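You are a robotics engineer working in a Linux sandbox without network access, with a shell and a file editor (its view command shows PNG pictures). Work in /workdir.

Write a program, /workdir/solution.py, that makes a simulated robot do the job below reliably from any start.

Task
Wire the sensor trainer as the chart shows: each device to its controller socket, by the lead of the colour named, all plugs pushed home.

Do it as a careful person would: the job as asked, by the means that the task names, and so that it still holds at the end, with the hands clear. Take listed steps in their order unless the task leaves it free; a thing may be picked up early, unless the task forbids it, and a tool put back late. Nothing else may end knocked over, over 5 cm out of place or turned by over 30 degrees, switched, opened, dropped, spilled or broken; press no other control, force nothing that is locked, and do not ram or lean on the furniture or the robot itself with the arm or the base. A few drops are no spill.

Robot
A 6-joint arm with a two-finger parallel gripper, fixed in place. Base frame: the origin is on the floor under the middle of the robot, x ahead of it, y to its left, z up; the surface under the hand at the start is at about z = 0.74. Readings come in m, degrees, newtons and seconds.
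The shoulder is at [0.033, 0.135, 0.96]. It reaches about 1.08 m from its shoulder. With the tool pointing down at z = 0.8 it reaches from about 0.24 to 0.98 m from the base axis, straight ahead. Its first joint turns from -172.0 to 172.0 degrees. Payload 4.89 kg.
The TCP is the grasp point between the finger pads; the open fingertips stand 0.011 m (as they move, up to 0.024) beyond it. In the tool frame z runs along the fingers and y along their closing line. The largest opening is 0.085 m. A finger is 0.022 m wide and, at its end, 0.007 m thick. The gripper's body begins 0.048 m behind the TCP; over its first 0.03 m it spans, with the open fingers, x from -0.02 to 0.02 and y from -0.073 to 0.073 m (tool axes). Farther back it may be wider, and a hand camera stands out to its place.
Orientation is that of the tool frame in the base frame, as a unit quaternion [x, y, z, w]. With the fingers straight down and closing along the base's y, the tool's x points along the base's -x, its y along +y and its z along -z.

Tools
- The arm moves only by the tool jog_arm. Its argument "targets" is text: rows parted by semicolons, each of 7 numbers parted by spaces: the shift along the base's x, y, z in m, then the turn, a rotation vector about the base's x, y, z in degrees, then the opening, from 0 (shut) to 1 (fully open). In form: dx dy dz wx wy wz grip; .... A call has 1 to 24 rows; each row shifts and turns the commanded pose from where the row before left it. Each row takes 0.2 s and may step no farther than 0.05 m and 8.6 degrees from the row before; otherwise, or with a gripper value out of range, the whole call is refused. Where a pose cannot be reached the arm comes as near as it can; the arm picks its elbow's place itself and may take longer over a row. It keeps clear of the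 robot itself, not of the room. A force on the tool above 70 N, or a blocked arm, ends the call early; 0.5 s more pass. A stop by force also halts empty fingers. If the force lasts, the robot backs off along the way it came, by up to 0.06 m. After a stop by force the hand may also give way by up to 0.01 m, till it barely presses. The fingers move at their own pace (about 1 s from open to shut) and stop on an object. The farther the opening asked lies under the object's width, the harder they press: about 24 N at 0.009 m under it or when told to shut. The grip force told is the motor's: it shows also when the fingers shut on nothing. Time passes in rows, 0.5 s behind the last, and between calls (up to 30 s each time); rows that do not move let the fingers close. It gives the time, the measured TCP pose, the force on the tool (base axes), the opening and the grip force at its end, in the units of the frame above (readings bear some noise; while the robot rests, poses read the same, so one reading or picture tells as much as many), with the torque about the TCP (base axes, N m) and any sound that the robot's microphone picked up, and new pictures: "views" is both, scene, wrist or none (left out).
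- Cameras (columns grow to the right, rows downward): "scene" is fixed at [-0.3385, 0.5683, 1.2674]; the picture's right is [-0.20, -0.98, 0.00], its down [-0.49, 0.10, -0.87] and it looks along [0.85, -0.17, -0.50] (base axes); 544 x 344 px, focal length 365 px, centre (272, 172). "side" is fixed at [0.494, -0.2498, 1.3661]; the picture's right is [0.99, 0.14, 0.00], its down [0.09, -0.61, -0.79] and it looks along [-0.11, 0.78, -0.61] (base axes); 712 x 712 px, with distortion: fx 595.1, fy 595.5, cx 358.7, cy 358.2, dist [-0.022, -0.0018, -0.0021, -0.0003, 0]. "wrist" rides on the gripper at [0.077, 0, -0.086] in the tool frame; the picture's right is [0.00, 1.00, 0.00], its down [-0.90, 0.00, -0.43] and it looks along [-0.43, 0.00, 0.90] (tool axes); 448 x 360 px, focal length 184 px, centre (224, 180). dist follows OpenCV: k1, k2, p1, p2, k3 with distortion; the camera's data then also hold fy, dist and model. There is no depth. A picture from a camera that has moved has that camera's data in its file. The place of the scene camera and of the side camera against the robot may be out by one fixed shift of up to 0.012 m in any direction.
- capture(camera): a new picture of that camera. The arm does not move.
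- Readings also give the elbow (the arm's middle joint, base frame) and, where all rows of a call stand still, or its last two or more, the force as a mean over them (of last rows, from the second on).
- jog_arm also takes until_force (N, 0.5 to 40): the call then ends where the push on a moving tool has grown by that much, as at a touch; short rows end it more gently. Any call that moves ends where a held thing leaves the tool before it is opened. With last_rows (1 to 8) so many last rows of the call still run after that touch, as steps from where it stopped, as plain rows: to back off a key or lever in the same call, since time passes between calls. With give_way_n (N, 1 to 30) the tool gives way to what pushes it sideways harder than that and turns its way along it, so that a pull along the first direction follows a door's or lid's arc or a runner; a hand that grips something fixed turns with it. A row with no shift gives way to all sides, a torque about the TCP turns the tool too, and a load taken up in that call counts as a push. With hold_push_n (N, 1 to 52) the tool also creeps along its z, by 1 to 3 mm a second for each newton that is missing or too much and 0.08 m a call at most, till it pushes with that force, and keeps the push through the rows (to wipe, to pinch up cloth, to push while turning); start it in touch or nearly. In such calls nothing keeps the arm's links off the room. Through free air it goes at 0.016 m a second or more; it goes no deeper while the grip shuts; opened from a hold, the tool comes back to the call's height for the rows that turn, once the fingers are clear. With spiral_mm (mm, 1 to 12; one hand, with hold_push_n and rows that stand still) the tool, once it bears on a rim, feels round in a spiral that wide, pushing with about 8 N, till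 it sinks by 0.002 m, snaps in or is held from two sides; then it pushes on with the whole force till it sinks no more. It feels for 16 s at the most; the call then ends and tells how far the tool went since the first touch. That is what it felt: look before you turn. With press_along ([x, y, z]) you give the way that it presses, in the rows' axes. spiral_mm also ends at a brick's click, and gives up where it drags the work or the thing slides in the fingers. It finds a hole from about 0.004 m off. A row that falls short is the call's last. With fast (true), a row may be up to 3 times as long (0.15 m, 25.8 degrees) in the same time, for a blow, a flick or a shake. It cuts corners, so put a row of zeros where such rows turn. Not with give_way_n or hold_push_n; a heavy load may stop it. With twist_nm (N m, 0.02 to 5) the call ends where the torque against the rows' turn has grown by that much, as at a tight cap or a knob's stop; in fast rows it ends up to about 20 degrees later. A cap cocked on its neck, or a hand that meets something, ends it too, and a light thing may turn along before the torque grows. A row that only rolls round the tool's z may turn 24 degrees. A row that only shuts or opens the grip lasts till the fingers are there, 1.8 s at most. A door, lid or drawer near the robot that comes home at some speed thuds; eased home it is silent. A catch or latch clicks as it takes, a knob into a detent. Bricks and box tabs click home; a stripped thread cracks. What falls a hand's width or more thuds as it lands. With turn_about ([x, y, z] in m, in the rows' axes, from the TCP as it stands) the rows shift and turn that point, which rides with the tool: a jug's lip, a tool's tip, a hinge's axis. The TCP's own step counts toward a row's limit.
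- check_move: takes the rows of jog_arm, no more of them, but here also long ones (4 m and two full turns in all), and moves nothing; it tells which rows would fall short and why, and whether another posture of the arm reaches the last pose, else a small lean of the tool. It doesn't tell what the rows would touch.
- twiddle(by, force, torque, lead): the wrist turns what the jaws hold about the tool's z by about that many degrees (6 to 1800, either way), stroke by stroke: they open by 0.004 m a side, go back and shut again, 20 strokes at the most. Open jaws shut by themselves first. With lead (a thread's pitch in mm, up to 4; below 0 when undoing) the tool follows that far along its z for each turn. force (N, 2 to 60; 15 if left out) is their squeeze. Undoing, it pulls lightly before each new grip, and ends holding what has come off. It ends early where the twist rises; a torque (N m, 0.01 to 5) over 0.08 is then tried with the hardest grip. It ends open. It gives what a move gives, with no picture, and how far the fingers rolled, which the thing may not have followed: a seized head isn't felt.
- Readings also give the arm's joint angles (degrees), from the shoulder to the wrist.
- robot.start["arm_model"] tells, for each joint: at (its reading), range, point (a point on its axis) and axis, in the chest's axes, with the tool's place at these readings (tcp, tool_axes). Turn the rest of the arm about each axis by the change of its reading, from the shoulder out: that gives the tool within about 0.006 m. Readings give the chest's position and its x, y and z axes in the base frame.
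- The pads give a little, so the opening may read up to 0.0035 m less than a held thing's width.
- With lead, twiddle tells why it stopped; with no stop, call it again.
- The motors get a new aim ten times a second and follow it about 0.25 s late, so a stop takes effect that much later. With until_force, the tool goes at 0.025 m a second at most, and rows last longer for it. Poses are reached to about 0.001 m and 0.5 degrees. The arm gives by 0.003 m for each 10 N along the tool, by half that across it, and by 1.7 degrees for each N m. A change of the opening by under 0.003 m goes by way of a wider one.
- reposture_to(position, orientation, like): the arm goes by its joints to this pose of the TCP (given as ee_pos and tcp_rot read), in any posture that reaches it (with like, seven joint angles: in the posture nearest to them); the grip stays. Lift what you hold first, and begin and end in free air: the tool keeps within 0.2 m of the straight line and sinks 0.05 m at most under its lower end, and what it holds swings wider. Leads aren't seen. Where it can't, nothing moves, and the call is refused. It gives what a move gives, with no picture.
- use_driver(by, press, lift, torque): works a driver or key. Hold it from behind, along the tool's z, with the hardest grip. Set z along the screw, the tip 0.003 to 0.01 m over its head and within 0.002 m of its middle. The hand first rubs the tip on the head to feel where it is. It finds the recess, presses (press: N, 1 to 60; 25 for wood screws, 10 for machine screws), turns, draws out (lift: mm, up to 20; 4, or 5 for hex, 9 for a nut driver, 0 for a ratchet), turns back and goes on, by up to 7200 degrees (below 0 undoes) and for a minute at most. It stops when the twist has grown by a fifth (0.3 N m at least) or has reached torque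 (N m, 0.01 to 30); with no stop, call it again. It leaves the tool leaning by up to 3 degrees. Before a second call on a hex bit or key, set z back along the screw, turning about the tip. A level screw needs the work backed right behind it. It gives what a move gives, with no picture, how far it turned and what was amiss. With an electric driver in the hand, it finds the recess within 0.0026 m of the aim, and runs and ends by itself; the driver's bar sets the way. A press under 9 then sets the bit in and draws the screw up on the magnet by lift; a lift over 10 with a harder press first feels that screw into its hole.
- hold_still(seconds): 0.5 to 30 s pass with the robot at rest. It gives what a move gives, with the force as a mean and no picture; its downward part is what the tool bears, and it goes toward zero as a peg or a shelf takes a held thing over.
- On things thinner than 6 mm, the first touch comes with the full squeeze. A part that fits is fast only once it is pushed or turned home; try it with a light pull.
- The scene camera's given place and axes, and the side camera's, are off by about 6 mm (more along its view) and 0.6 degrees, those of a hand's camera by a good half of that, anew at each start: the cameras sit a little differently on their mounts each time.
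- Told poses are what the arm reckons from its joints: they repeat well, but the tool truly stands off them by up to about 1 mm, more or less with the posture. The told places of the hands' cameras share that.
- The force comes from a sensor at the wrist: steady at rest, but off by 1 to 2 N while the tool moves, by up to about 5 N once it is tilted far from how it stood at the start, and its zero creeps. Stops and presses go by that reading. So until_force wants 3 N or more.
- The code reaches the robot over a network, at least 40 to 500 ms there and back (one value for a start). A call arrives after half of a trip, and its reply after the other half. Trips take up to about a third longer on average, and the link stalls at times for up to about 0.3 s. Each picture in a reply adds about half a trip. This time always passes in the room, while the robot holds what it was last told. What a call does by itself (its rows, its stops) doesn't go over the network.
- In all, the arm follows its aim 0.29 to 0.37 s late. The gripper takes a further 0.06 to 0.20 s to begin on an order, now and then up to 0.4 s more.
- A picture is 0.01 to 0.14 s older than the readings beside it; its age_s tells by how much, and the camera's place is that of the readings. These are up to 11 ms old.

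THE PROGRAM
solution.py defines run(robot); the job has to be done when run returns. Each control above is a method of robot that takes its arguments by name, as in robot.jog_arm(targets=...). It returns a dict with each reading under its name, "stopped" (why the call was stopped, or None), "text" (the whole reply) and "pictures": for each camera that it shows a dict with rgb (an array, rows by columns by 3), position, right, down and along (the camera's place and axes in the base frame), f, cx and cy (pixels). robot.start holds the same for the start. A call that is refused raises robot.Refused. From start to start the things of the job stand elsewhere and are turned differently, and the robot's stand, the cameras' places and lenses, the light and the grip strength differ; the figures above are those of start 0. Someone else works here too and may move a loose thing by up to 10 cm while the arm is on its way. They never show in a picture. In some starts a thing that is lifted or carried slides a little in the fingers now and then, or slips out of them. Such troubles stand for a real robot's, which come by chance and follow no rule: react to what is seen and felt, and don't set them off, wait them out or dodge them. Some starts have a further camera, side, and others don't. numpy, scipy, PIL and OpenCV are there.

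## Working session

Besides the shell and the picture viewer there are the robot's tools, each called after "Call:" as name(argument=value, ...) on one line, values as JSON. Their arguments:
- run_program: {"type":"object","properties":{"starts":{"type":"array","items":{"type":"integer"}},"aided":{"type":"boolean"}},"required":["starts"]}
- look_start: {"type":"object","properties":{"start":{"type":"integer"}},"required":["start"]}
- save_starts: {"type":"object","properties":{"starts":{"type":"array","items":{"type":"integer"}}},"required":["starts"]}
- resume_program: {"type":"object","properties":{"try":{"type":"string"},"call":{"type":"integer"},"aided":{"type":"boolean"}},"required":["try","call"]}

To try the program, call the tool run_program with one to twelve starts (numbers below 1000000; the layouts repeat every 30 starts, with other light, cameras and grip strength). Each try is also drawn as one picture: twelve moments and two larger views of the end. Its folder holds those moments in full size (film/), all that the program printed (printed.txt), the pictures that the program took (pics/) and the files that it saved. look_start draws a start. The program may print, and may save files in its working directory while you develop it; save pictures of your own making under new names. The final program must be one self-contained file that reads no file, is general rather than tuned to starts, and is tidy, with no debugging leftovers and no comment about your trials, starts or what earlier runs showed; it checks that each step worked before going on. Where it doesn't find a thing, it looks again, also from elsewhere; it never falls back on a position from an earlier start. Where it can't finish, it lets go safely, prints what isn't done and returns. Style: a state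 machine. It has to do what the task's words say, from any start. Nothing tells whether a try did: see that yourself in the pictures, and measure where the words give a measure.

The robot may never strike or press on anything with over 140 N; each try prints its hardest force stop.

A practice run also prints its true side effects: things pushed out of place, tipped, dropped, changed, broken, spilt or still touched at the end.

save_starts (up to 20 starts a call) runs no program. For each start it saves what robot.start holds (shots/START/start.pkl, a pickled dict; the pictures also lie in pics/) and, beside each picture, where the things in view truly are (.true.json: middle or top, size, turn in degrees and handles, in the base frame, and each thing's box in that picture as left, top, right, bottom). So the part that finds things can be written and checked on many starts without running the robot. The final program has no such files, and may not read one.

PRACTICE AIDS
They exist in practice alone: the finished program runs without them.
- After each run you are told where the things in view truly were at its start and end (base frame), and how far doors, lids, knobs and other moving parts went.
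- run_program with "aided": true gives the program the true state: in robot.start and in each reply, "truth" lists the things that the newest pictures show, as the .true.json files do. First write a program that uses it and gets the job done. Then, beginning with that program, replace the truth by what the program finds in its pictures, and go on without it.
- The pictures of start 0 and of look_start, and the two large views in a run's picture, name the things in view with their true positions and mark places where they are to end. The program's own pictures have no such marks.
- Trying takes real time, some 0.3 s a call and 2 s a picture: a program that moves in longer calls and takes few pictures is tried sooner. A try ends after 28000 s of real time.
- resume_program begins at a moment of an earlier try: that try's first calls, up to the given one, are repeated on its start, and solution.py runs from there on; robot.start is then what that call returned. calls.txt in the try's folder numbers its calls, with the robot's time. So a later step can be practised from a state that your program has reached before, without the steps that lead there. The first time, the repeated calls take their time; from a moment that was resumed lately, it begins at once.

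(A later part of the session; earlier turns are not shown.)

View /workdir/runs/018_start600/film.png

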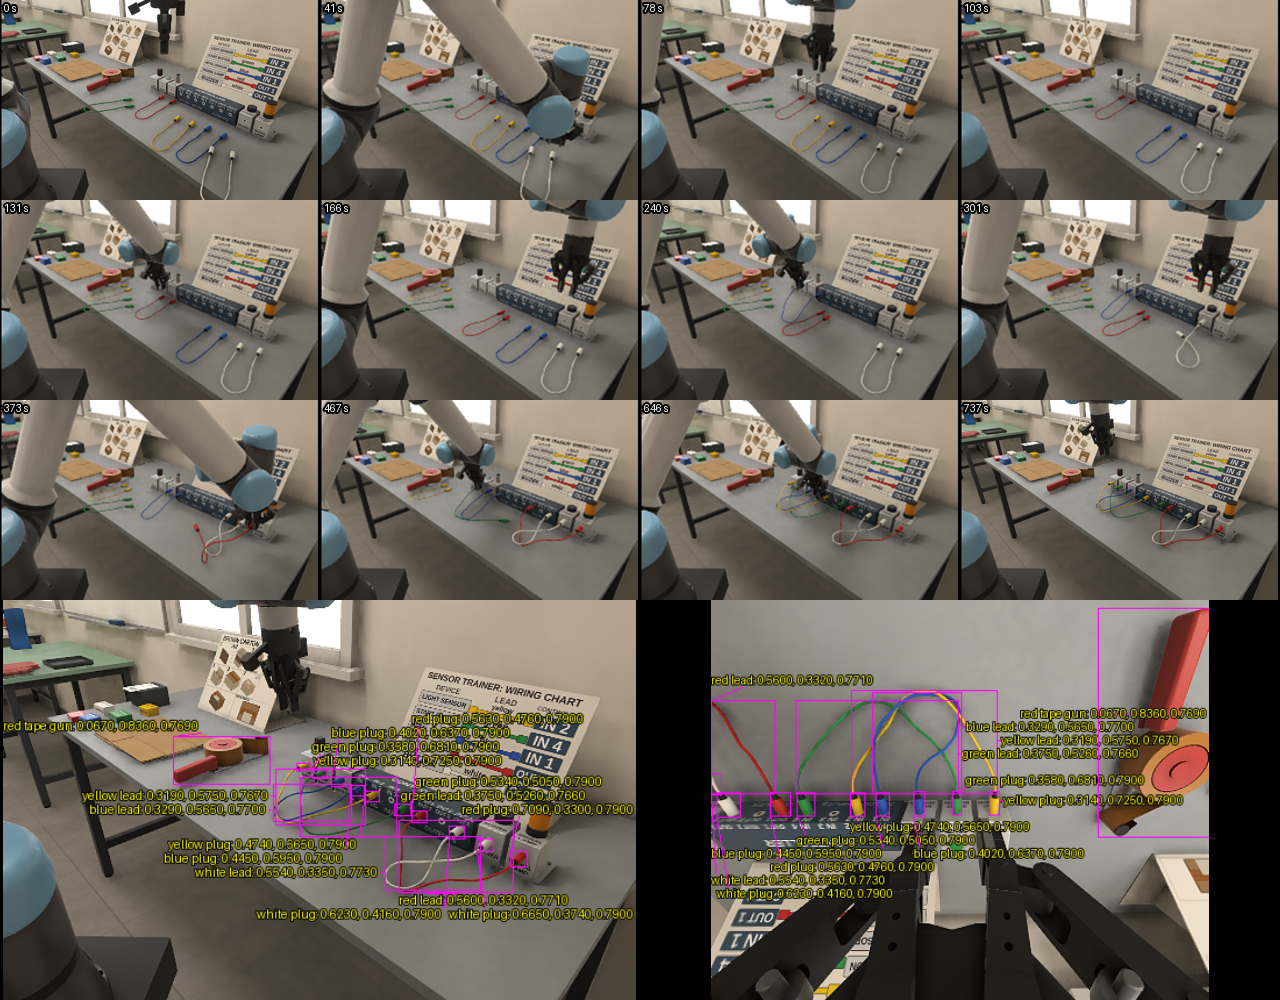

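Call:
run_program(starts=[14412,15613,16814,18015,19216,20417,21618,22819,24020,25221,26422,27623], aided=false)

```text
start 14412: the program ran to its end; ended at 715 s after 284 calls; force stops 0; side effects: none; picture: runs/019_start14412/film.png
truly, at the start (base frame, m): yellow lead middle [0.634, 0.03, 0.743]; yellow plug middle [0.753, -0.004, 0.747], turned -122.0 degrees; yellow plug middle [0.717, -0.061, 0.747], turned -122.0 degrees; green lead middle [0.716, 0.31, 0.743]; green plug middle [0.839, 0.312, 0.747], turned -105.0 degrees; green plug middle [0.822, 0.247, 0.747], turned -105.0 degrees; blue lead middle [0.703, -0.084, 0.743]; blue plug middle [0.826, -0.077, 0.747], turned -103.0 degrees; blue plug middle [0.812, -0.143, 0.747], turned -103.0 degrees; red lead middle [0.633, 0.145, 0.743]; red plug middle [0.756, 0.158, 0.747], turned -100.0 degrees; red plug middle [0.743, 0.091, 0.747], turned -100.0 degrees; white lead middle [0.694, -0.36, 0.743]; white plug middle [0.805, -0.307, 0.747], turned -81.0 degrees; white plug middle [0.816, -0.374, 0.747], turned -81.0 degrees
truly, at the end (base frame, m): yellow lead middle [0.733, 0.13, 0.766]; yellow plug middle [0.835, 0.241, 0.79], turned -91.0 degrees; yellow plug middle [0.835, 0.014, 0.79], turned -90.0 degrees; green lead middle [0.735, 0.055, 0.772]; green plug middle [0.835, 0.178, 0.79], turned -90.0 degrees; green plug middle [0.835, -0.07, 0.791], turned -91.0 degrees; blue lead middle [0.72, 0.086, 0.765]; blue plug middle [0.835, 0.116, 0.79], turned -90.0 degrees; blue plug middle [0.835, 0.057, 0.79], turned -91.0 degrees; red lead middle [0.729, -0.215, 0.766]; red plug middle [0.835, -0.112, 0.79], turned -90.0 degrees; red plug middle [0.835, -0.318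, 0.79], turned -90.0 degrees; white lead middle [0.736, -0.223, 0.761]; white plug middle [0.835, -0.256, 0.79], turned -90.0 degrees; white plug middle [0.835, -0.196, 0.79], turned -90.0 degrees; wiring chart middle [1.054, 0.017, 0.873], turned -93.0 degrees
Chart: LIGHT SENSOR to IN 2 by the yellow lead.
Chart: START BUTTON to IN 4 by the green lead.
Chart: METAL SENSOR to IN 1 by the blue lead.
Chart: SIGNAL LAMP to OUT 1 by the red lead.
Chart: BUZZER to OUT 3 by the white lead.
Lifting the green lead to lay it aside.
Lifting the red lead to lay it aside.
Lifting the yellow lead to LIGHT SENSOR.
The yellow plug is in LIGHT SENSOR.
The yellow plug is in IN 2.
Lifting the blue lead to IN 1.
The blue plug is in IN 1.
The blue plug is in METAL SENSOR.
Lifting the green lead to START BUTTON.
The green plug is in START BUTTON.
The green plug is in IN 4.
Lifting the white lead to BUZZER.
The white plug is in BUZZER.
The white plug is in OUT 3.
Lifting the red lead to SIGNAL LAMP.
The red plug is in SIGNAL LAMP.
The red plug is in OUT 1.
All leads are wired as the chart shows.

start 15613: the program ran to its end; ended at 735 s after 300 calls; force stops 0; side effects: none; picture: runs/019_start15613/film.png
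truly, at the start (base frame, m): yellow lead middle [0.639, -0.002, 0.743]; yellow plug middle [0.762, 0.007, 0.747], turned -102.0 degrees; yellow plug middle [0.748, -0.06, 0.747], turned -102.0 degrees; green lead middle [0.584, 0.156, 0.743]; green plug middle [0.707, 0.154, 0.747], turned -108.0 degrees; green plug middle [0.688, 0.089, 0.747], turned -106.0 degrees; blue lead middle [0.62, -0.143, 0.743]; blue plug middle [0.736, -0.101, 0.747], turned -86.0 degrees; blue plug middle [0.741, -0.169, 0.747], turned -86.0 degrees; red lead middle [0.679, 0.16, 0.744]; red plug middle [0.798, 0.167, 0.747], turned -102.0 degrees; red plug middle [0.79, 0.1, 0.747], turned -102.0 degrees; white lead middle [0.591, -0.239, 0.743]; white plug middle [0.709, -0.275, 0.747], turned -123.0 degrees; white plug middle [0.672, -0.332, 0.747], turned -123.0 degrees
truly, at the end (base frame, m): yellow lead middle [0.733, 0.132, 0.774]; yellow plug middle [0.835, 0.014, 0.79], turned -90.0 degrees; yellow plug middle [0.835, 0.24, 0.79], turned 90.0 degrees; green lead middle [0.736, 0.045, 0.787]; green plug middle [0.835, -0.07, 0.79], turned 90.0 degrees; green plug middle [0.835, 0.178, 0.79], turned -90.0 degrees; blue lead middle [0.736, 0.052, 0.774]; blue plug middle [0.835, 0.116, 0.79], turned -90.0 degrees; blue plug middle [0.835, 0.056, 0.79], turned -90.0 degrees; red lead middle [0.729, -0.213, 0.767]; red plug middle [0.835, -0.112, 0.79], turned -90.0 degrees; red plug middle [0.835, -0.318, 0.79], turned -91.0 degrees; white lead middle [0.72, -0.229, 0.767]; white plug middle [0.835, -0.196, 0.79], turned -89.0 degrees; white plug middle [0.835, -0.256, 0.79], turned -90.0 degrees; red tape gun middle [0.739, 0.494, 0.769], turned 10.0 degrees
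Chart: LIGHT SENSOR to IN 2 by the yellow lead.
Chart: START BUTTON to IN 4 by the green lead.
Chart: METAL SENSOR to IN 1 by the blue lead.
Chart: SIGNAL LAMP to OUT 1 by the red lead.
Chart: BUZZER to OUT 3 by the white lead.
Lifting the white lead to lay it aside.
Lifting the red lead to lay it aside.
Lifting the green lead to lay it aside.
Lifting the blue lead to IN 1.
The blue plug is in IN 1.
The blue plug is in METAL SENSOR.
Lifting the white lead to BUZZER.
The white plug is in BUZZER.
The white plug is in OUT 3.
Lifting the red lead to OUT 1.
The red plug is in OUT 1.
The red plug is in SIGNAL LAMP.
Lifting the yellow lead to IN 2.
The yellow plug is in IN 2.
The yellow plug is in LIGHT SENSOR.
Lifting the green lead to START BUTTON.
The green plug is in START BUTTON.
The green plug is in IN 4.
All leads are wired as the chart shows.

start 16814: the program ran to its end; ended at 736 s after 282 calls; force stops 0; side effects: none; picture: runs/019_start16814/film.png
truly, at the start (base frame, m): yellow lead middle [0.547, -0.058, 0.743]; yellow plug middle [0.67, -0.069, 0.747], turned -111.0 degrees; yellow plug middle [0.646, -0.132, 0.747], turned -111.0 degrees; green lead middle [0.495, 0.207, 0.743]; green plug middle [0.618, 0.199, 0.747], turned -110.0 degrees; green plug middle [0.595, 0.135, 0.747], turned -110.0 degrees; blue lead middle [0.596, -0.246, 0.743]; blue plug middle [0.708, -0.196, 0.747], turned -82.0 degrees; blue plug middle [0.718, -0.263, 0.747], turned -82.0 degrees; red lead middle [0.479, 0.059, 0.743]; red plug middle [0.601, 0.043, 0.747], turned -113.0 degrees; red plug middle [0.575, -0.019, 0.747], turned -113.0 degrees; white lead middle [0.608, -0.451, 0.743]; white plug middle [0.694, -0.363, 0.747], turned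 -60.0 degrees; white plug middle [0.728, -0.422, 0.747], turned -60.0 degrees; red tape gun middle [0.639, 0.444, 0.769], turned 10.0 degrees
truly, at the end (base frame, m): yellow lead middle [0.632, 0.076, 0.769]; yellow plug middle [0.735, 0.19, 0.79], turned -89.0 degrees; yellow plug middle [0.735, -0.036, 0.79], turned -90.0 degrees; green lead middle [0.636, 0.006, 0.77]; green plug middle [0.735, 0.128, 0.79], turned -90.0 degrees; green plug middle [0.735, -0.12, 0.79], turned -90.0 degrees; blue lead middle [0.627, 0.03, 0.764]; blue plug middle [0.735, 0.006, 0.79], turned -90.0 degrees; blue plug middle [0.735, 0.066, 0.79], turned -90.0 degrees; red lead middle [0.63, -0.265, 0.766]; red plug middle [0.735, -0.162, 0.79], turned -90.0 degrees; red plug middle [0.735, -0.368, 0.79], turned -90.0 degrees; white lead middle [0.636, -0.273, 0.762]; white plug middle [0.735, -0.306, 0.79], turned -90.0 degrees; white plug middle [0.735, -0.246, 0.79], turned -90.0 degrees; red tape gun middle [0.639, 0.444, 0.769], turned 10.0 degrees
Chart: LIGHT SENSOR to IN 2 by the yellow lead.
Chart: START BUTTON to IN 4 by the green lead.
Chart: METAL SENSOR to IN 1 by the blue lead.
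Chart: SIGNAL LAMP to OUT 1 by the red lead.
Chart: BUZZER to OUT 3 by the white lead.
Lifting the red lead to lay it aside.
Lifting the blue lead to IN 1.
The blue plug is in IN 1.
The blue plug is in METAL SENSOR.
Lifting the yellow lead to lay it aside.
Lifting the green lead to START BUTTON.
The green plug is in START BUTTON.
The green plug is in IN 4.
Lifting the yellow lead to IN 2.
The yellow plug is in IN 2.
The yellow plug is in LIGHT SENSOR.
Lifting the white lead to BUZZER.
The white plug is in BUZZER.
The white plug is in OUT 3.
Lifting the red lead to SIGNAL LAMP.
The red plug is in SIGNAL LAMP.
The red plug is in OUT 1.
All leads are wired as the chart shows.

start 18015: the program ran to its end; ended at 701 s after 280 calls; force stops 0; side effects: none; picture: runs/019_start18015/film.png
truly, at the start (base frame, m): yellow lead middle [0.581, -0.105, 0.743]; yellow plug middle [0.698, -0.067, 0.747], turned -88.0 degrees; yellow plug middle [0.7, -0.135, 0.747], turned -88.0 degrees; green lead middle [0.636, 0.209, 0.743]; green plug middle [0.752, 0.251, 0.747], turned -86.0 degrees; green plug middle [0.756, 0.183, 0.747], turned -86.0 degrees; blue lead middle [0.585, -0.22, 0.743]; blue plug middle [0.706, -0.196, 0.747], turned -94.0 degrees; blue plug middle [0.7, -0.263, 0.747], turned -94.0 degrees; red lead middle [0.636, 0.095, 0.743]; red plug middle [0.757, 0.115, 0.747], turned -97.0 degrees; red plug middle [0.749, 0.047, 0.747], turned -97.0 degrees; white lead middle [0.653, -0.373, 0.743]; white plug middle [0.776, -0.363, 0.747], turned -101.0 degrees; white plug middle [0.762, -0.429, 0.747], turned -101.0 degrees
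truly, at the end (base frame, m): yellow lead middle [0.681, 0.077, 0.769]; yellow plug middle [0.785, 0.19, 0.79], turned -90.0 degrees; yellow plug middle [0.785, -0.035, 0.79], turned -91.0 degrees; green lead middle [0.686, 0.006, 0.77]; green plug middle [0.785, 0.128, 0.79], turned -90.0 degrees; green plug middle [0.785, -0.12, 0.79], turned -90.0 degrees; blue lead middle [0.677, 0.03, 0.763]; blue plug middle [0.785, 0.007, 0.79], turned -91.0 degrees; blue plug middle [0.784, 0.066, 0.789], turned -89.0 degrees; red lead middle [0.681, -0.26, 0.772]; red plug middle [0.785, -0.368, 0.79], turned -90.0 degrees; red plug middle [0.785, -0.162, 0.79], turned 90.0 degrees; white lead middle [0.67, -0.281, 0.767]; white plug middle [0.785, -0.246, 0.79], turned -90.0 degrees; white plug middle [0.785, -0.306, 0.79], turned -90.0 degrees; red tape gun middle [0.689, 0.444, 0.769], turned 10.0 degrees
Chart: LIGHT SENSOR to IN 2 by the yellow lead.
Chart: START BUTTON to IN 4 by the green lead.
Chart: METAL SENSOR to IN 1 by the blue lead.
Chart: SIGNAL LAMP to OUT 1 by the red lead.
Chart: BUZZER to OUT 3 by the white lead.
Lifting the yellow lead to lay it aside.
Lifting the red lead to lay it aside.
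Lifting the blue lead to IN 1.
The blue plug is in IN 1.
The blue plug is in METAL SENSOR.
Lifting the white lead to BUZZER.
The white plug is in BUZZER.
The white plug is in OUT 3.
Lifting the red lead to SIGNAL LAMP.
The red plug is in SIGNAL LAMP.
The red plug is in OUT 1.
Lifting the green lead to START BUTTON.
The green plug is in START BUTTON.
The green plug is in IN 4.
Lifting the yellow lead to IN 2.
The yellow plug is in IN 2.
The yellow plug is in LIGHT SENSOR.
All leads are wired as the chart shows.

start 19216: the program ran to its end; ended at 697 s after 280 calls; force stops 0; side effects: none; picture: runs/019_start19216/film.png
truly, at the start (base frame, m): yellow lead middle [0.679, -0.023, 0.743]; yellow plug middle [0.8, 0.001, 0.747], turned -95.0 degrees; yellow plug middle [0.795, -0.067, 0.747], turned -95.0 degrees; green lead middle [0.641, 0.274, 0.743]; green plug middle [0.764, 0.269, 0.747], turned -108.0 degrees; green plug middle [0.743, 0.205, 0.747], turned -108.0 degrees; blue lead middle [0.711, -0.149, 0.743]; blue plug middle [0.828, -0.11, 0.747], turned -88.0 degrees; blue plug middle [0.831, -0.178, 0.747], turned -88.0 degrees; red lead middle [0.727, 0.157, 0.743]; red plug middle [0.85, 0.154, 0.747], turned -108.0 degrees; red plug middle [0.83, 0.089, 0.747], turned -108.0 degrees; white lead middle [0.623, -0.312, 0.743]; white plug middle [0.735, -0.262, 0.747], turned -82.0 degrees; white plug middle [0.745, -0.329, 0.747], turned -82.0 degrees
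truly, at the end (base frame, m): yellow lead middle [0.781, 0.127, 0.77]; yellow plug middle [0.885, 0.24, 0.79], turned -90.0 degrees; yellow plug middle [0.885, 0.014, 0.79], turned -91.0 degrees; green lead middle [0.785, 0.056, 0.771]; green plug middle [0.885, 0.178, 0.79], turned -90.0 degrees; green plug middle [0.885, -0.07, 0.79], turned -90.0 degrees; blue lead middle [0.77, 0.085, 0.764]; blue plug middle [0.885, 0.116, 0.79], turned -90.0 degrees; blue plug middle [0.885, 0.056, 0.79], turned -90.0 degrees; red lead middle [0.781, -0.207, 0.77]; red plug middle [0.885, -0.318, 0.79], turned -91.0 degrees; red plug middle [0.885, -0.112, 0.79], turned 90.0 degrees; white lead middle [0.785, -0.209, 0.765]; white plug middle [0.885, -0.256, 0.79], turned -90.0 degrees; white plug middle [0.885, -0.196, 0.79], turned -90.0 degrees; red tape gun middle [0.789, 0.494, 0.769], turned 10.0 degrees
Chart: LIGHT SENSOR to IN 2 by the yellow lead.
Chart: START BUTTON to IN 4 by the green lead.
Chart: METAL SENSOR to IN 1 by the blue lead.
Chart: SIGNAL LAMP to OUT 1 by the red lead.
Chart: BUZZER to OUT 3 by the white lead.
Lifting the yellow lead to lay it aside.
Lifting the red lead to lay it aside.
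Lifting the blue lead to IN 1.
The blue plug is in IN 1.
The blue plug is in METAL SENSOR.
Lifting the white lead to BUZZER.
The white plug is in BUZZER.
The white plug is in OUT 3.
Lifting the red lead to SIGNAL LAMP.
The red plug is in SIGNAL LAMP.
The red plug is in OUT 1.
Lifting the green lead to START BUTTON.
The green plug is in START BUTTON.
The green plug is in IN 4.
Lifting the yellow lead to IN 2.
The yellow plug is in IN 2.
The yellow plug is in LIGHT SENSOR.
All leads are wired as the chart shows.

start 20417: the program ran to its end; ended at 788 s after 299 calls; force stops 0; side effects: none; picture: runs/019_start20417/film.png
truly, at the start (base frame, m): yellow lead middle [0.635, 0.004, 0.743]; yellow plug middle [0.758, -0.003, 0.747], turned -109.0 degrees; yellow plug middle [0.735, -0.067, 0.747], turned -109.0 degrees; green lead middle [0.667, 0.339, 0.743]; green plug middle [0.78, 0.289, 0.747], turned -130.0 degrees; green plug middle [0.737, 0.237, 0.747], turned -130.0 degrees; blue lead middle [0.61, -0.172, 0.743]; blue plug middle [0.727, -0.127, 0.747], turned -85.0 degrees; blue plug middle [0.73, -0.195, 0.747], turned -82.0 degrees; red lead middle [0.568, 0.118, 0.743]; red plug middle [0.691, 0.125, 0.747], turned -103.0 degrees; red plug middle [0.676, 0.059, 0.747], turned -103.0 degrees; white lead middle [0.521, -0.163, 0.743]; white plug middle [0.645, -0.173, 0.748], turned -112.0 degrees; white plug middle [0.619, -0.233, 0.747], turned -106.0 degrees; red tape gun middle [0.689, 0.494, 0.769], turned 10.0 degrees
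truly, at the end (base frame, m): yellow lead middle [0.681, 0.127, 0.77]; yellow plug middle [0.785, 0.24, 0.79], turned -90.0 degrees; yellow plug middle [0.785, 0.014, 0.79], turned -90.0 degrees; green lead middle [0.687, 0.049, 0.778]; green plug middle [0.785, -0.07, 0.79], turned 90.0 degrees; green plug middle [0.785, 0.178, 0.791], turned -89.0 degrees; blue lead middle [0.67, 0.092, 0.765]; blue plug middle [0.785, 0.116, 0.79], turned -90.0 degrees; blue plug middle [0.785, 0.056, 0.79], turned -90.0 degrees; red lead middle [0.681, -0.211, 0.773]; red plug middle [0.785, -0.318, 0.79], turned -90.0 degrees; red plug middle [0.785, -0.112, 0.79], turned 91.0 degrees; white lead middle [0.67, -0.231, 0.766]; white plug middle [0.785, -0.196, 0.79], turned -90.0 degrees; white plug middle [0.785, -0.256, 0.79], turned -90.0 degrees; red tape gun middle [0.689, 0.494, 0.769], turned 10.0 degrees
Chart: LIGHT SENSOR to IN 2 by the yellow lead.
Chart: START BUTTON to IN 4 by the green lead.
Chart: METAL SENSOR to IN 1 by the blue lead.
Chart: SIGNAL LAMP to OUT 1 by the red lead.
Chart: BUZZER to OUT 3 by the white lead.
Lifting the green lead to lay it aside.
Lifting the red lead to lay it aside.
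Lifting the white lead to lay it aside.
Lifting the blue lead to IN 1.
The blue plug is in IN 1.
The blue plug is in METAL SENSOR.
Lifting the white lead to BUZZER.
The white plug is in BUZZER.
The white plug is in OUT 3.
Lifting the red lead to SIGNAL LAMP.
The red plug is in SIGNAL LAMP.
The red plug is in OUT 1.
Lifting the yellow lead to IN 2.
The yellow plug is in IN 2.
The yellow plug is in LIGHT SENSOR.
Lifting the green lead to START BUTTON.
The green plug is in START BUTTON.
The green plug is in IN 4.
All leads are wired as the chart shows.

start 21618: the program ran to its end; ended at 789 s after 297 calls; force stops 0; side effects: none; picture: runs/019_start21618/film.png
truly, at the start (base frame, m): yellow lead middle [0.694, -0.039, 0.744]; yellow plug middle [0.814, -0.007, 0.747], turned -83.0 degrees; yellow plug middle [0.809, -0.053, 0.747], turned -81.0 degrees; green lead middle [0.582, 0.139, 0.739]; green plug middle [0.702, 0.16, 0.747], turned -96.0 degrees; green plug middle [0.695, 0.093, 0.747], turned -96.0 degrees; blue lead middle [0.656, -0.168, 0.743]; blue plug middle [0.778, -0.147, 0.747], turned -96.0 degrees; blue plug middle [0.77, -0.215, 0.747], turned -96.0 degrees; red lead middle [0.745, 0.036, 0.743]; red plug middle [0.841, 0.114, 0.747], turned -66.0 degrees; red plug middle [0.866, 0.051, 0.747], turned -68.0 degrees; white lead middle [0.677, -0.268, 0.743]; white plug middle [0.799, -0.256, 0.747], turned -100.0 degrees; white plug middle [0.787, -0.323, 0.747], turned -100.0 degrees
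truly, at the end (base frame, m): yellow lead middle [0.781, 0.127, 0.772]; yellow plug middle [0.885, 0.24, 0.79], turned -90.0 degrees; yellow plug middle [0.885, 0.014, 0.79], turned -90.0 degrees; green lead middle [0.785, 0.054, 0.771]; green plug middle [0.885, 0.178, 0.79], turned -90.0 degrees; green plug middle [0.885, -0.07, 0.79], turned -90.0 degrees; blue lead middle [0.77, 0.089, 0.765]; blue plug middle [0.885, 0.116, 0.79], turned -90.0 degrees; blue plug middle [0.885, 0.056, 0.79], turned -90.0 degrees; red lead middle [0.782, -0.21, 0.773]; red plug middle [0.885, -0.318, 0.79], turned -90.0 degrees; red plug middle [0.885, -0.112, 0.79], turned 90.0 degrees; white lead middle [0.77, -0.231, 0.767]; white plug middle [0.885, -0.196, 0.79], turned -90.0 degrees; white plug middle [0.885, -0.256, 0.79], turned -90.0 degrees; red tape gun middle [0.789, 0.494, 0.769], turned 10.0 degrees
Chart: LIGHT SENSOR to IN 2 by the yellow lead.
Chart: START BUTTON to IN 4 by the green lead.
Chart: METAL SENSOR to IN 1 by the blue lead.
Chart: SIGNAL LAMP to OUT 1 by the red lead.
Chart: BUZZER to OUT 3 by the white lead.
Lifting the yellow lead to lay it aside.
Lifting the red lead to lay it aside.
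Lifting the green lead to lay it aside.
Lifting the blue lead to METAL SENSOR.
The blue plug is in METAL SENSOR.
The blue plug is in IN 1.
Lifting the white lead to BUZZER.
The white plug is in BUZZER.
The white plug is in OUT 3.
Lifting the red lead to SIGNAL LAMP.
The red plug is in SIGNAL LAMP.
The red plug is in OUT 1.
Lifting the green lead to START BUTTON.
The green plug is in START BUTTON.
The green plug is in IN 4.
Lifting the yellow lead to IN 2.
The yellow plug is in IN 2.
The yellow plug is in LIGHT SENSOR.
All leads are wired as the chart shows.

start 22819: the program ran to its end; ended at 825 s after 282 calls; force stops 0; side effects: none; picture: runs/019_start22819/film.png
truly, at the start (base frame, m): yellow lead middle [0.585, -0.058, 0.743]; yellow plug middle [0.687, 0.011, 0.747], turned -72.0 degrees; yellow plug middle [0.708, -0.055, 0.747], turned -72.0 degrees; green lead middle [0.513, 0.216, 0.743]; green plug middle [0.633, 0.242, 0.747], turned -94.0 degrees; green plug middle [0.629, 0.175, 0.747], turned -94.0 degrees; blue lead middle [0.514, -0.116, 0.744]; blue plug middle [0.639, -0.107, 0.748], turned -98.0 degrees; blue plug middle [0.621, -0.171, 0.747], turned -103.0 degrees; red lead middle [0.6, 0.114, 0.743]; red plug middle [0.704, 0.185, 0.747], turned -77.0 degrees; red plug middle [0.719, 0.118, 0.747], turned -77.0 degrees; white lead middle [0.525, -0.301, 0.743]; white plug middle [0.626, -0.231, 0.747], turned -71.0 degrees; white plug middle [0.648, -0.295, 0.747], turned -71.0 degrees; wiring chart middle [0.94, -0.018, 0.873], turned -88.0 degrees
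truly, at the end (base frame, m): yellow lead middle [0.631, 0.127, 0.77]; yellow plug middle [0.735, 0.24, 0.79], turned -90.0 degrees; yellow plug middle [0.735, 0.014, 0.79], turned -91.0 degrees; green lead middle [0.635, 0.056, 0.771]; green plug middle [0.735, 0.178, 0.79], turned -91.0 degrees; green plug middle [0.735, -0.07, 0.79], turned -90.0 degrees; blue lead middle [0.62, 0.085, 0.764]; blue plug middle [0.735, 0.116, 0.79], turned -90.0 degrees; blue plug middle [0.735, 0.056, 0.79], turned -90.0 degrees; red lead middle [0.629, -0.221, 0.77]; red plug middle [0.735, -0.112, 0.79], turned -90.0 degrees; red plug middle [0.735, -0.318, 0.79], turned -91.0 degrees; white lead middle [0.627, -0.231, 0.765]; white plug middle [0.735, -0.256, 0.79], turned -90.0 degrees; white plug middle [0.735, -0.196, 0.79], turned -90.0 degrees; wiring chart middle [0.94, -0.018, 0.873], turned -88.0 degrees
Chart: LIGHT SENSOR to IN 2 by the yellow lead.
Chart: START BUTTON to IN 4 by the green lead.
Chart: METAL SENSOR to IN 1 by the blue lead.
Chart: SIGNAL LAMP to OUT 1 by the red lead.
Chart: BUZZER to OUT 3 by the white lead.
Lifting the red lead to lay it aside.
Lifting the blue lead to IN 1.
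The blue plug is in IN 1.
The blue plug is in METAL SENSOR.
Lifting the white lead to BUZZER.
The white plug is in BUZZER.
The white plug is in OUT 3.
Lifting the yellow lead to lay it aside.
Lifting the green lead to START BUTTON.
The green plug is in START BUTTON.
The green plug is in IN 4.
Lifting the yellow lead to IN 2.
The yellow plug is in IN 2.
The yellow plug is in LIGHT SENSOR.
Lifting the red lead to SIGNAL LAMP.
The red plug is in SIGNAL LAMP.
The red plug is in OUT 1.
All leads are wired as the chart shows.

start 24020: the program ran to its end; ended at 717 s after 280 calls; force stops 0; side effects: none; picture: runs/019_start24020/film.png
truly, at the start (base frame, m): yellow lead middle [0.727, -0.15, 0.743]; yellow plug middle [0.815, -0.064, 0.747], turned -62.0 degrees; yellow plug middle [0.848, -0.124, 0.747], turned -62.0 degrees; green lead middle [0.692, 0.235, 0.743]; green plug middle [0.814, 0.223, 0.747], turned -112.0 degrees; green plug middle [0.789, 0.16, 0.747], turned -112.0 degrees; blue lead middle [0.734, -0.251, 0.743]; blue plug middle [0.833, -0.177, 0.747], turned -69.0 degrees; blue plug middle [0.857, -0.241, 0.747], turned -69.0 degrees; red lead middle [0.749, 0.018, 0.743]; red plug middle [0.86, 0.071, 0.747], turned -81.0 degrees; red plug middle [0.871, 0.004, 0.747], turned -81.0 degrees; white lead middle [0.697, -0.362, 0.743]; white plug middle [0.818, -0.34, 0.747], turned -95.0 degrees; white plug middle [0.812, -0.407, 0.747], turned -95.0 degrees
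truly, at the end (base frame, m): yellow lead middle [0.781, 0.077, 0.771]; yellow plug middle [0.885, 0.19, 0.79], turned -90.0 degrees; yellow plug middle [0.885, -0.036, 0.79], turned -91.0 degrees; green lead middle [0.79, 0.0, 0.767]; green plug middle [0.885, -0.12, 0.79], turned 90.0 degrees; green plug middle [0.885, 0.128, 0.79], turned -90.0 degrees; blue lead middle [0.77, 0.043, 0.766]; blue plug middle [0.885, 0.066, 0.79], turned -90.0 degrees; blue plug middle [0.885, 0.006, 0.79], turned -90.0 degrees; red lead middle [0.781, -0.263, 0.772]; red plug middle [0.885, -0.368, 0.79], turned -91.0 degrees; red plug middle [0.885, -0.162, 0.79], turned 91.0 degrees; white lead middle [0.778, -0.257, 0.771]; white plug middle [0.885, -0.306, 0.79], turned -90.0 degrees; white plug middle [0.885, -0.246, 0.79], turned -90.0 degrees; wiring chart middle [1.12, 0.019, 0.873], turned -80.0 degrees
Chart: LIGHT SENSOR to IN 2 by the yellow lead.
Chart: START BUTTON to IN 4 by the green lead.
Chart: METAL SENSOR to IN 1 by the blue lead.
Chart: SIGNAL LAMP to OUT 1 by the red lead.
Chart: BUZZER to OUT 3 by the white lead.
Lifting the yellow lead to lay it aside.
Lifting the red lead to lay it aside.
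Lifting the blue lead to IN 1.
The blue plug is in IN 1.
The blue plug is in METAL SENSOR.
Lifting the white lead to BUZZER.
The white plug is in BUZZER.
The white plug is in OUT 3.
Lifting the red lead to SIGNAL LAMP.
The red plug is in SIGNAL LAMP.
The red plug is in OUT 1.
Lifting the green lead to START BUTTON.
The green plug is in START BUTTON.
The green plug is in IN 4.
Lifting the yellow lead to IN 2.
The yellow plug is in IN 2.
The yellow plug is in LIGHT SENSOR.
All leads are wired as the chart shows.

start 25221: the program ran to its end; ended at 675 s after 279 calls; force stops 0; side effects: none; picture: runs/019_start25221/film.png
truly, at the start (base frame, m): yellow lead middle [0.669, -0.109, 0.743]; yellow plug middle [0.778, -0.057, 0.747], turned -81.0 degrees; yellow plug middle [0.792, -0.122, 0.747], turned -78.0 degrees; green lead middle [0.532, 0.144, 0.74]; green plug middle [0.65, 0.18, 0.747], turned -89.0 degrees; green plug middle [0.651, 0.113, 0.747], turned -89.0 degrees; blue lead middle [0.616, -0.217, 0.743]; blue plug middle [0.738, -0.193, 0.747], turned -91.0 degrees; blue plug middle [0.731, -0.259, 0.747], turned -97.0 degrees; red lead middle [0.585, 0.032, 0.743]; red plug middle [0.706, 0.057, 0.747], turned -94.0 degrees; red plug middle [0.701, -0.01, 0.747], turned -94.0 degrees; white lead middle [0.621, -0.354, 0.743]; white plug middle [0.743, -0.336, 0.747], turned -98.0 degrees; white plug middle [0.734, -0.404, 0.747], turned -98.0 degrees
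truly, at the end (base frame, m): yellow lead middle [0.731, 0.076, 0.77]; yellow plug middle [0.835, 0.19, 0.79], turned -90.0 degrees; yellow plug middle [0.835, -0.036, 0.79], turned -90.0 degrees; green lead middle [0.736, 0.006, 0.77]; green plug middle [0.835, 0.128, 0.79], turned -90.0 degrees; green plug middle [0.835, -0.12, 0.79], turned -90.0 degrees; blue lead middle [0.728, 0.028, 0.765]; blue plug middle [0.835, 0.006, 0.79], turned -90.0 degrees; blue plug middle [0.835, 0.066, 0.79], turned -90.0 degrees; red lead middle [0.733, -0.262, 0.772]; red plug middle [0.835, -0.368, 0.79], turned -90.0 degrees; red plug middle [0.835, -0.162, 0.79], turned 92.0 degrees; white lead middle [0.73, -0.255, 0.77]; white plug middle [0.835, -0.306, 0.79], turned -90.0 degrees; white plug middle [0.835, -0.246, 0.79], turned -90.0 degrees; red tape gun middle [0.739, 0.444, 0.769], turned 10.0 degrees
Chart: LIGHT SENSOR to IN 2 by the yellow lead.
Chart: START BUTTON to IN 4 by the green lead.
Chart: METAL SENSOR to IN 1 by the blue lead.
Chart: SIGNAL LAMP to OUT 1 by the red lead.
Chart: BUZZER to OUT 3 by the white lead.
Lifting the yellow lead to lay it aside.
Lifting the red lead to lay it aside.
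Lifting the blue lead to IN 1.
The blue plug is in IN 1.
The blue plug is in METAL SENSOR.
Lifting the white lead to BUZZER.
The white plug is in BUZZER.
The white plug is in OUT 3.
Lifting the red lead to SIGNAL LAMP.
The red plug is in SIGNAL LAMP.
The red plug is in OUT 1.
Lifting the green lead to START BUTTON.
The green plug is in START BUTTON.
The green plug is in IN 4.
Lifting the yellow lead to IN 2.
The yellow plug is in IN 2.
The yellow plug is in LIGHT SENSOR.
All leads are wired as the chart shows.

start 26422: the program ran to its end; ended at 660 s after 282 calls; force stops 0; side effects: none; picture: runs/019_start26422/film.png
truly, at the start (base frame, m): yellow lead middle [0.594, -0.038, 0.743]; yellow plug middle [0.719, -0.012, 0.747], turned -87.0 degrees; yellow plug middle [0.704, -0.072, 0.747], turned -92.0 degrees; green lead middle [0.548, 0.191, 0.743]; green plug middle [0.634, 0.288, 0.747], turned -55.0 degrees; green plug middle [0.661, 0.224, 0.747], turned -57.0 degrees; blue lead middle [0.601, -0.127, 0.743]; blue plug middle [0.725, -0.135, 0.747], turned -103.0 degrees; blue plug middle [0.7, -0.198, 0.747], turned -112.0 degrees; red lead middle [0.545, 0.074, 0.743]; red plug middle [0.639, 0.139, 0.747], turned -72.0 degrees; red plug middle [0.674, 0.089, 0.747], turned -77.0 degrees; white lead middle [0.601, -0.342, 0.743]; white plug middle [0.708, -0.28, 0.747], turned -76.0 degrees; white plug middle [0.724, -0.346, 0.747], turned -76.0 degrees; red tape gun middle [0.639, 0.494, 0.769], turned 10.0 degrees
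truly, at the end (base frame, m): yellow lead middle [0.631, 0.129, 0.771]; yellow plug middle [0.735, 0.24, 0.79], turned -90.0 degrees; yellow plug middle [0.735, 0.014, 0.79], turned -90.0 degrees; green lead middle [0.639, 0.049, 0.782]; green plug middle [0.735, -0.07, 0.79], turned 90.0 degrees; green plug middle [0.735, 0.178, 0.79], turned -90.0 degrees; blue lead middle [0.62, 0.091, 0.765]; blue plug middle [0.735, 0.116, 0.79], turned -90.0 degrees; blue plug middle [0.735, 0.056, 0.79], turned -90.0 degrees; red lead middle [0.628, -0.214, 0.77]; red plug middle [0.735, -0.112, 0.79], turned -90.0 degrees; red plug middle [0.735, -0.318, 0.79], turned -90.0 degrees; white lead middle [0.627, -0.233, 0.765]; white plug middle [0.735, -0.256, 0.79], turned -90.0 degrees; white plug middle [0.735, -0.196, 0.79], turned -90.0 degrees; red tape gun middle [0.639, 0.494, 0.769], turned 10.0 degrees
Chart: LIGHT SENSOR to IN 2 by the yellow lead.
Chart: START BUTTON to IN 4 by the green lead.
Chart: METAL SENSOR to IN 1 by the blue lead.
Chart: SIGNAL LAMP to OUT 1 by the red lead.
Chart: BUZZER to OUT 3 by the white lead.
Lifting the green lead to lay it aside.
Lifting the red lead to lay it aside.
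Lifting the blue lead to METAL SENSOR.
The blue plug is in METAL SENSOR.
The blue plug is in IN 1.
Lifting the white lead to BUZZER.
The white plug is in BUZZER.
The white plug is in OUT 3.
Lifting the red lead to OUT 1.
The red plug is in OUT 1.
The red plug is in SIGNAL LAMP.
Lifting the yellow lead to LIGHT SENSOR.
The yellow plug is in LIGHT SENSOR.
The yellow plug is in IN 2.
Lifting the green lead to START BUTTON.
The green plug is in START BUTTON.
The green plug is in IN 4.
All leads are wired as the chart shows.

start 27623: the program ran to its end; ended at 665 s after 281 calls; force stops 0; side effects: none; picture: runs/019_start27623/film.png
truly, at the start (base frame, m): yellow lead middle [0.507, 0.015, 0.743]; yellow plug middle [0.627, 0.041, 0.747], turned -94.0 degrees; yellow plug middle [0.623, -0.027, 0.747], turned -94.0 degrees; green lead middle [0.48, 0.336, 0.743]; green plug middle [0.602, 0.321, 0.747], turned -113.0 degrees; green plug middle [0.575, 0.258, 0.747], turned -113.0 degrees; blue lead middle [0.538, -0.093, 0.743]; blue plug middle [0.661, -0.102, 0.747], turned -110.0 degrees; blue plug middle [0.637, -0.166, 0.747], turned -110.0 degrees; red lead middle [0.5, 0.173, 0.743]; red plug middle [0.621, 0.2, 0.747], turned -94.0 degrees; red plug middle [0.616, 0.132, 0.747], turned -94.0 degrees; white lead middle [0.422, -0.276, 0.743]; white plug middle [0.507, -0.187, 0.747], turned -59.0 degrees; white plug middle [0.541, -0.245, 0.747], turned -59.0 degrees; wiring chart middle [0.925, -0.038, 0.873], turned -94.0 degrees
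truly, at the end (base frame, m): yellow lead middle [0.581, 0.178, 0.772]; yellow plug middle [0.685, 0.29, 0.79], turned -90.0 degrees; yellow plug middle [0.685, 0.064, 0.79], turned -90.0 degrees; green lead middle [0.588, 0.099, 0.781]; green plug middle [0.685, -0.02, 0.79], turned 90.0 degrees; green plug middle [0.685, 0.228, 0.79], turned -90.0 degrees; blue lead middle [0.57, 0.141, 0.765]; blue plug middle [0.685, 0.166, 0.79], turned -90.0 degrees; blue plug middle [0.685, 0.106, 0.79], turned -90.0 degrees; red lead middle [0.58, -0.162, 0.766]; red plug middle [0.685, -0.062, 0.79], turned -90.0 degrees; red plug middle [0.685, -0.268, 0.79], turned -90.0 degrees; white lead middle [0.57, -0.181, 0.767]; white plug middle [0.685, -0.146, 0.79], turned -89.0 degrees; white plug middle [0.685, -0.206, 0.79], turned -89.0 degrees; red tape gun middle [0.589, 0.544, 0.769], turned 10.0 degrees
Chart: LIGHT SENSOR to IN 2 by the yellow lead.
Chart: START BUTTON to IN 4 by the green lead.
Chart: METAL SENSOR to IN 1 by the blue lead.
Chart: SIGNAL LAMP to OUT 1 by the red lead.
Chart: BUZZER to OUT 3 by the white lead.
Lifting the green lead to lay it aside.
Lifting the red lead to lay it aside.
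Lifting the blue lead to METAL SENSOR.
The blue plug is in METAL SENSOR.
The blue plug is in IN 1.
Lifting the white lead to BUZZER.
The white plug is in BUZZER.
The white plug is in OUT 3.
Lifting the red lead to OUT 1.
The red plug is in OUT 1.
The red plug is in SIGNAL LAMP.
Lifting the yellow lead to LIGHT SENSOR.
The yellow plug is in LIGHT SENSOR.
The yellow plug is in IN 2.
Lifting the green lead to START BUTTON.
The green plug is in START BUTTON.
The green plug is in IN 4.
All leads are wired as the chart shows.
```

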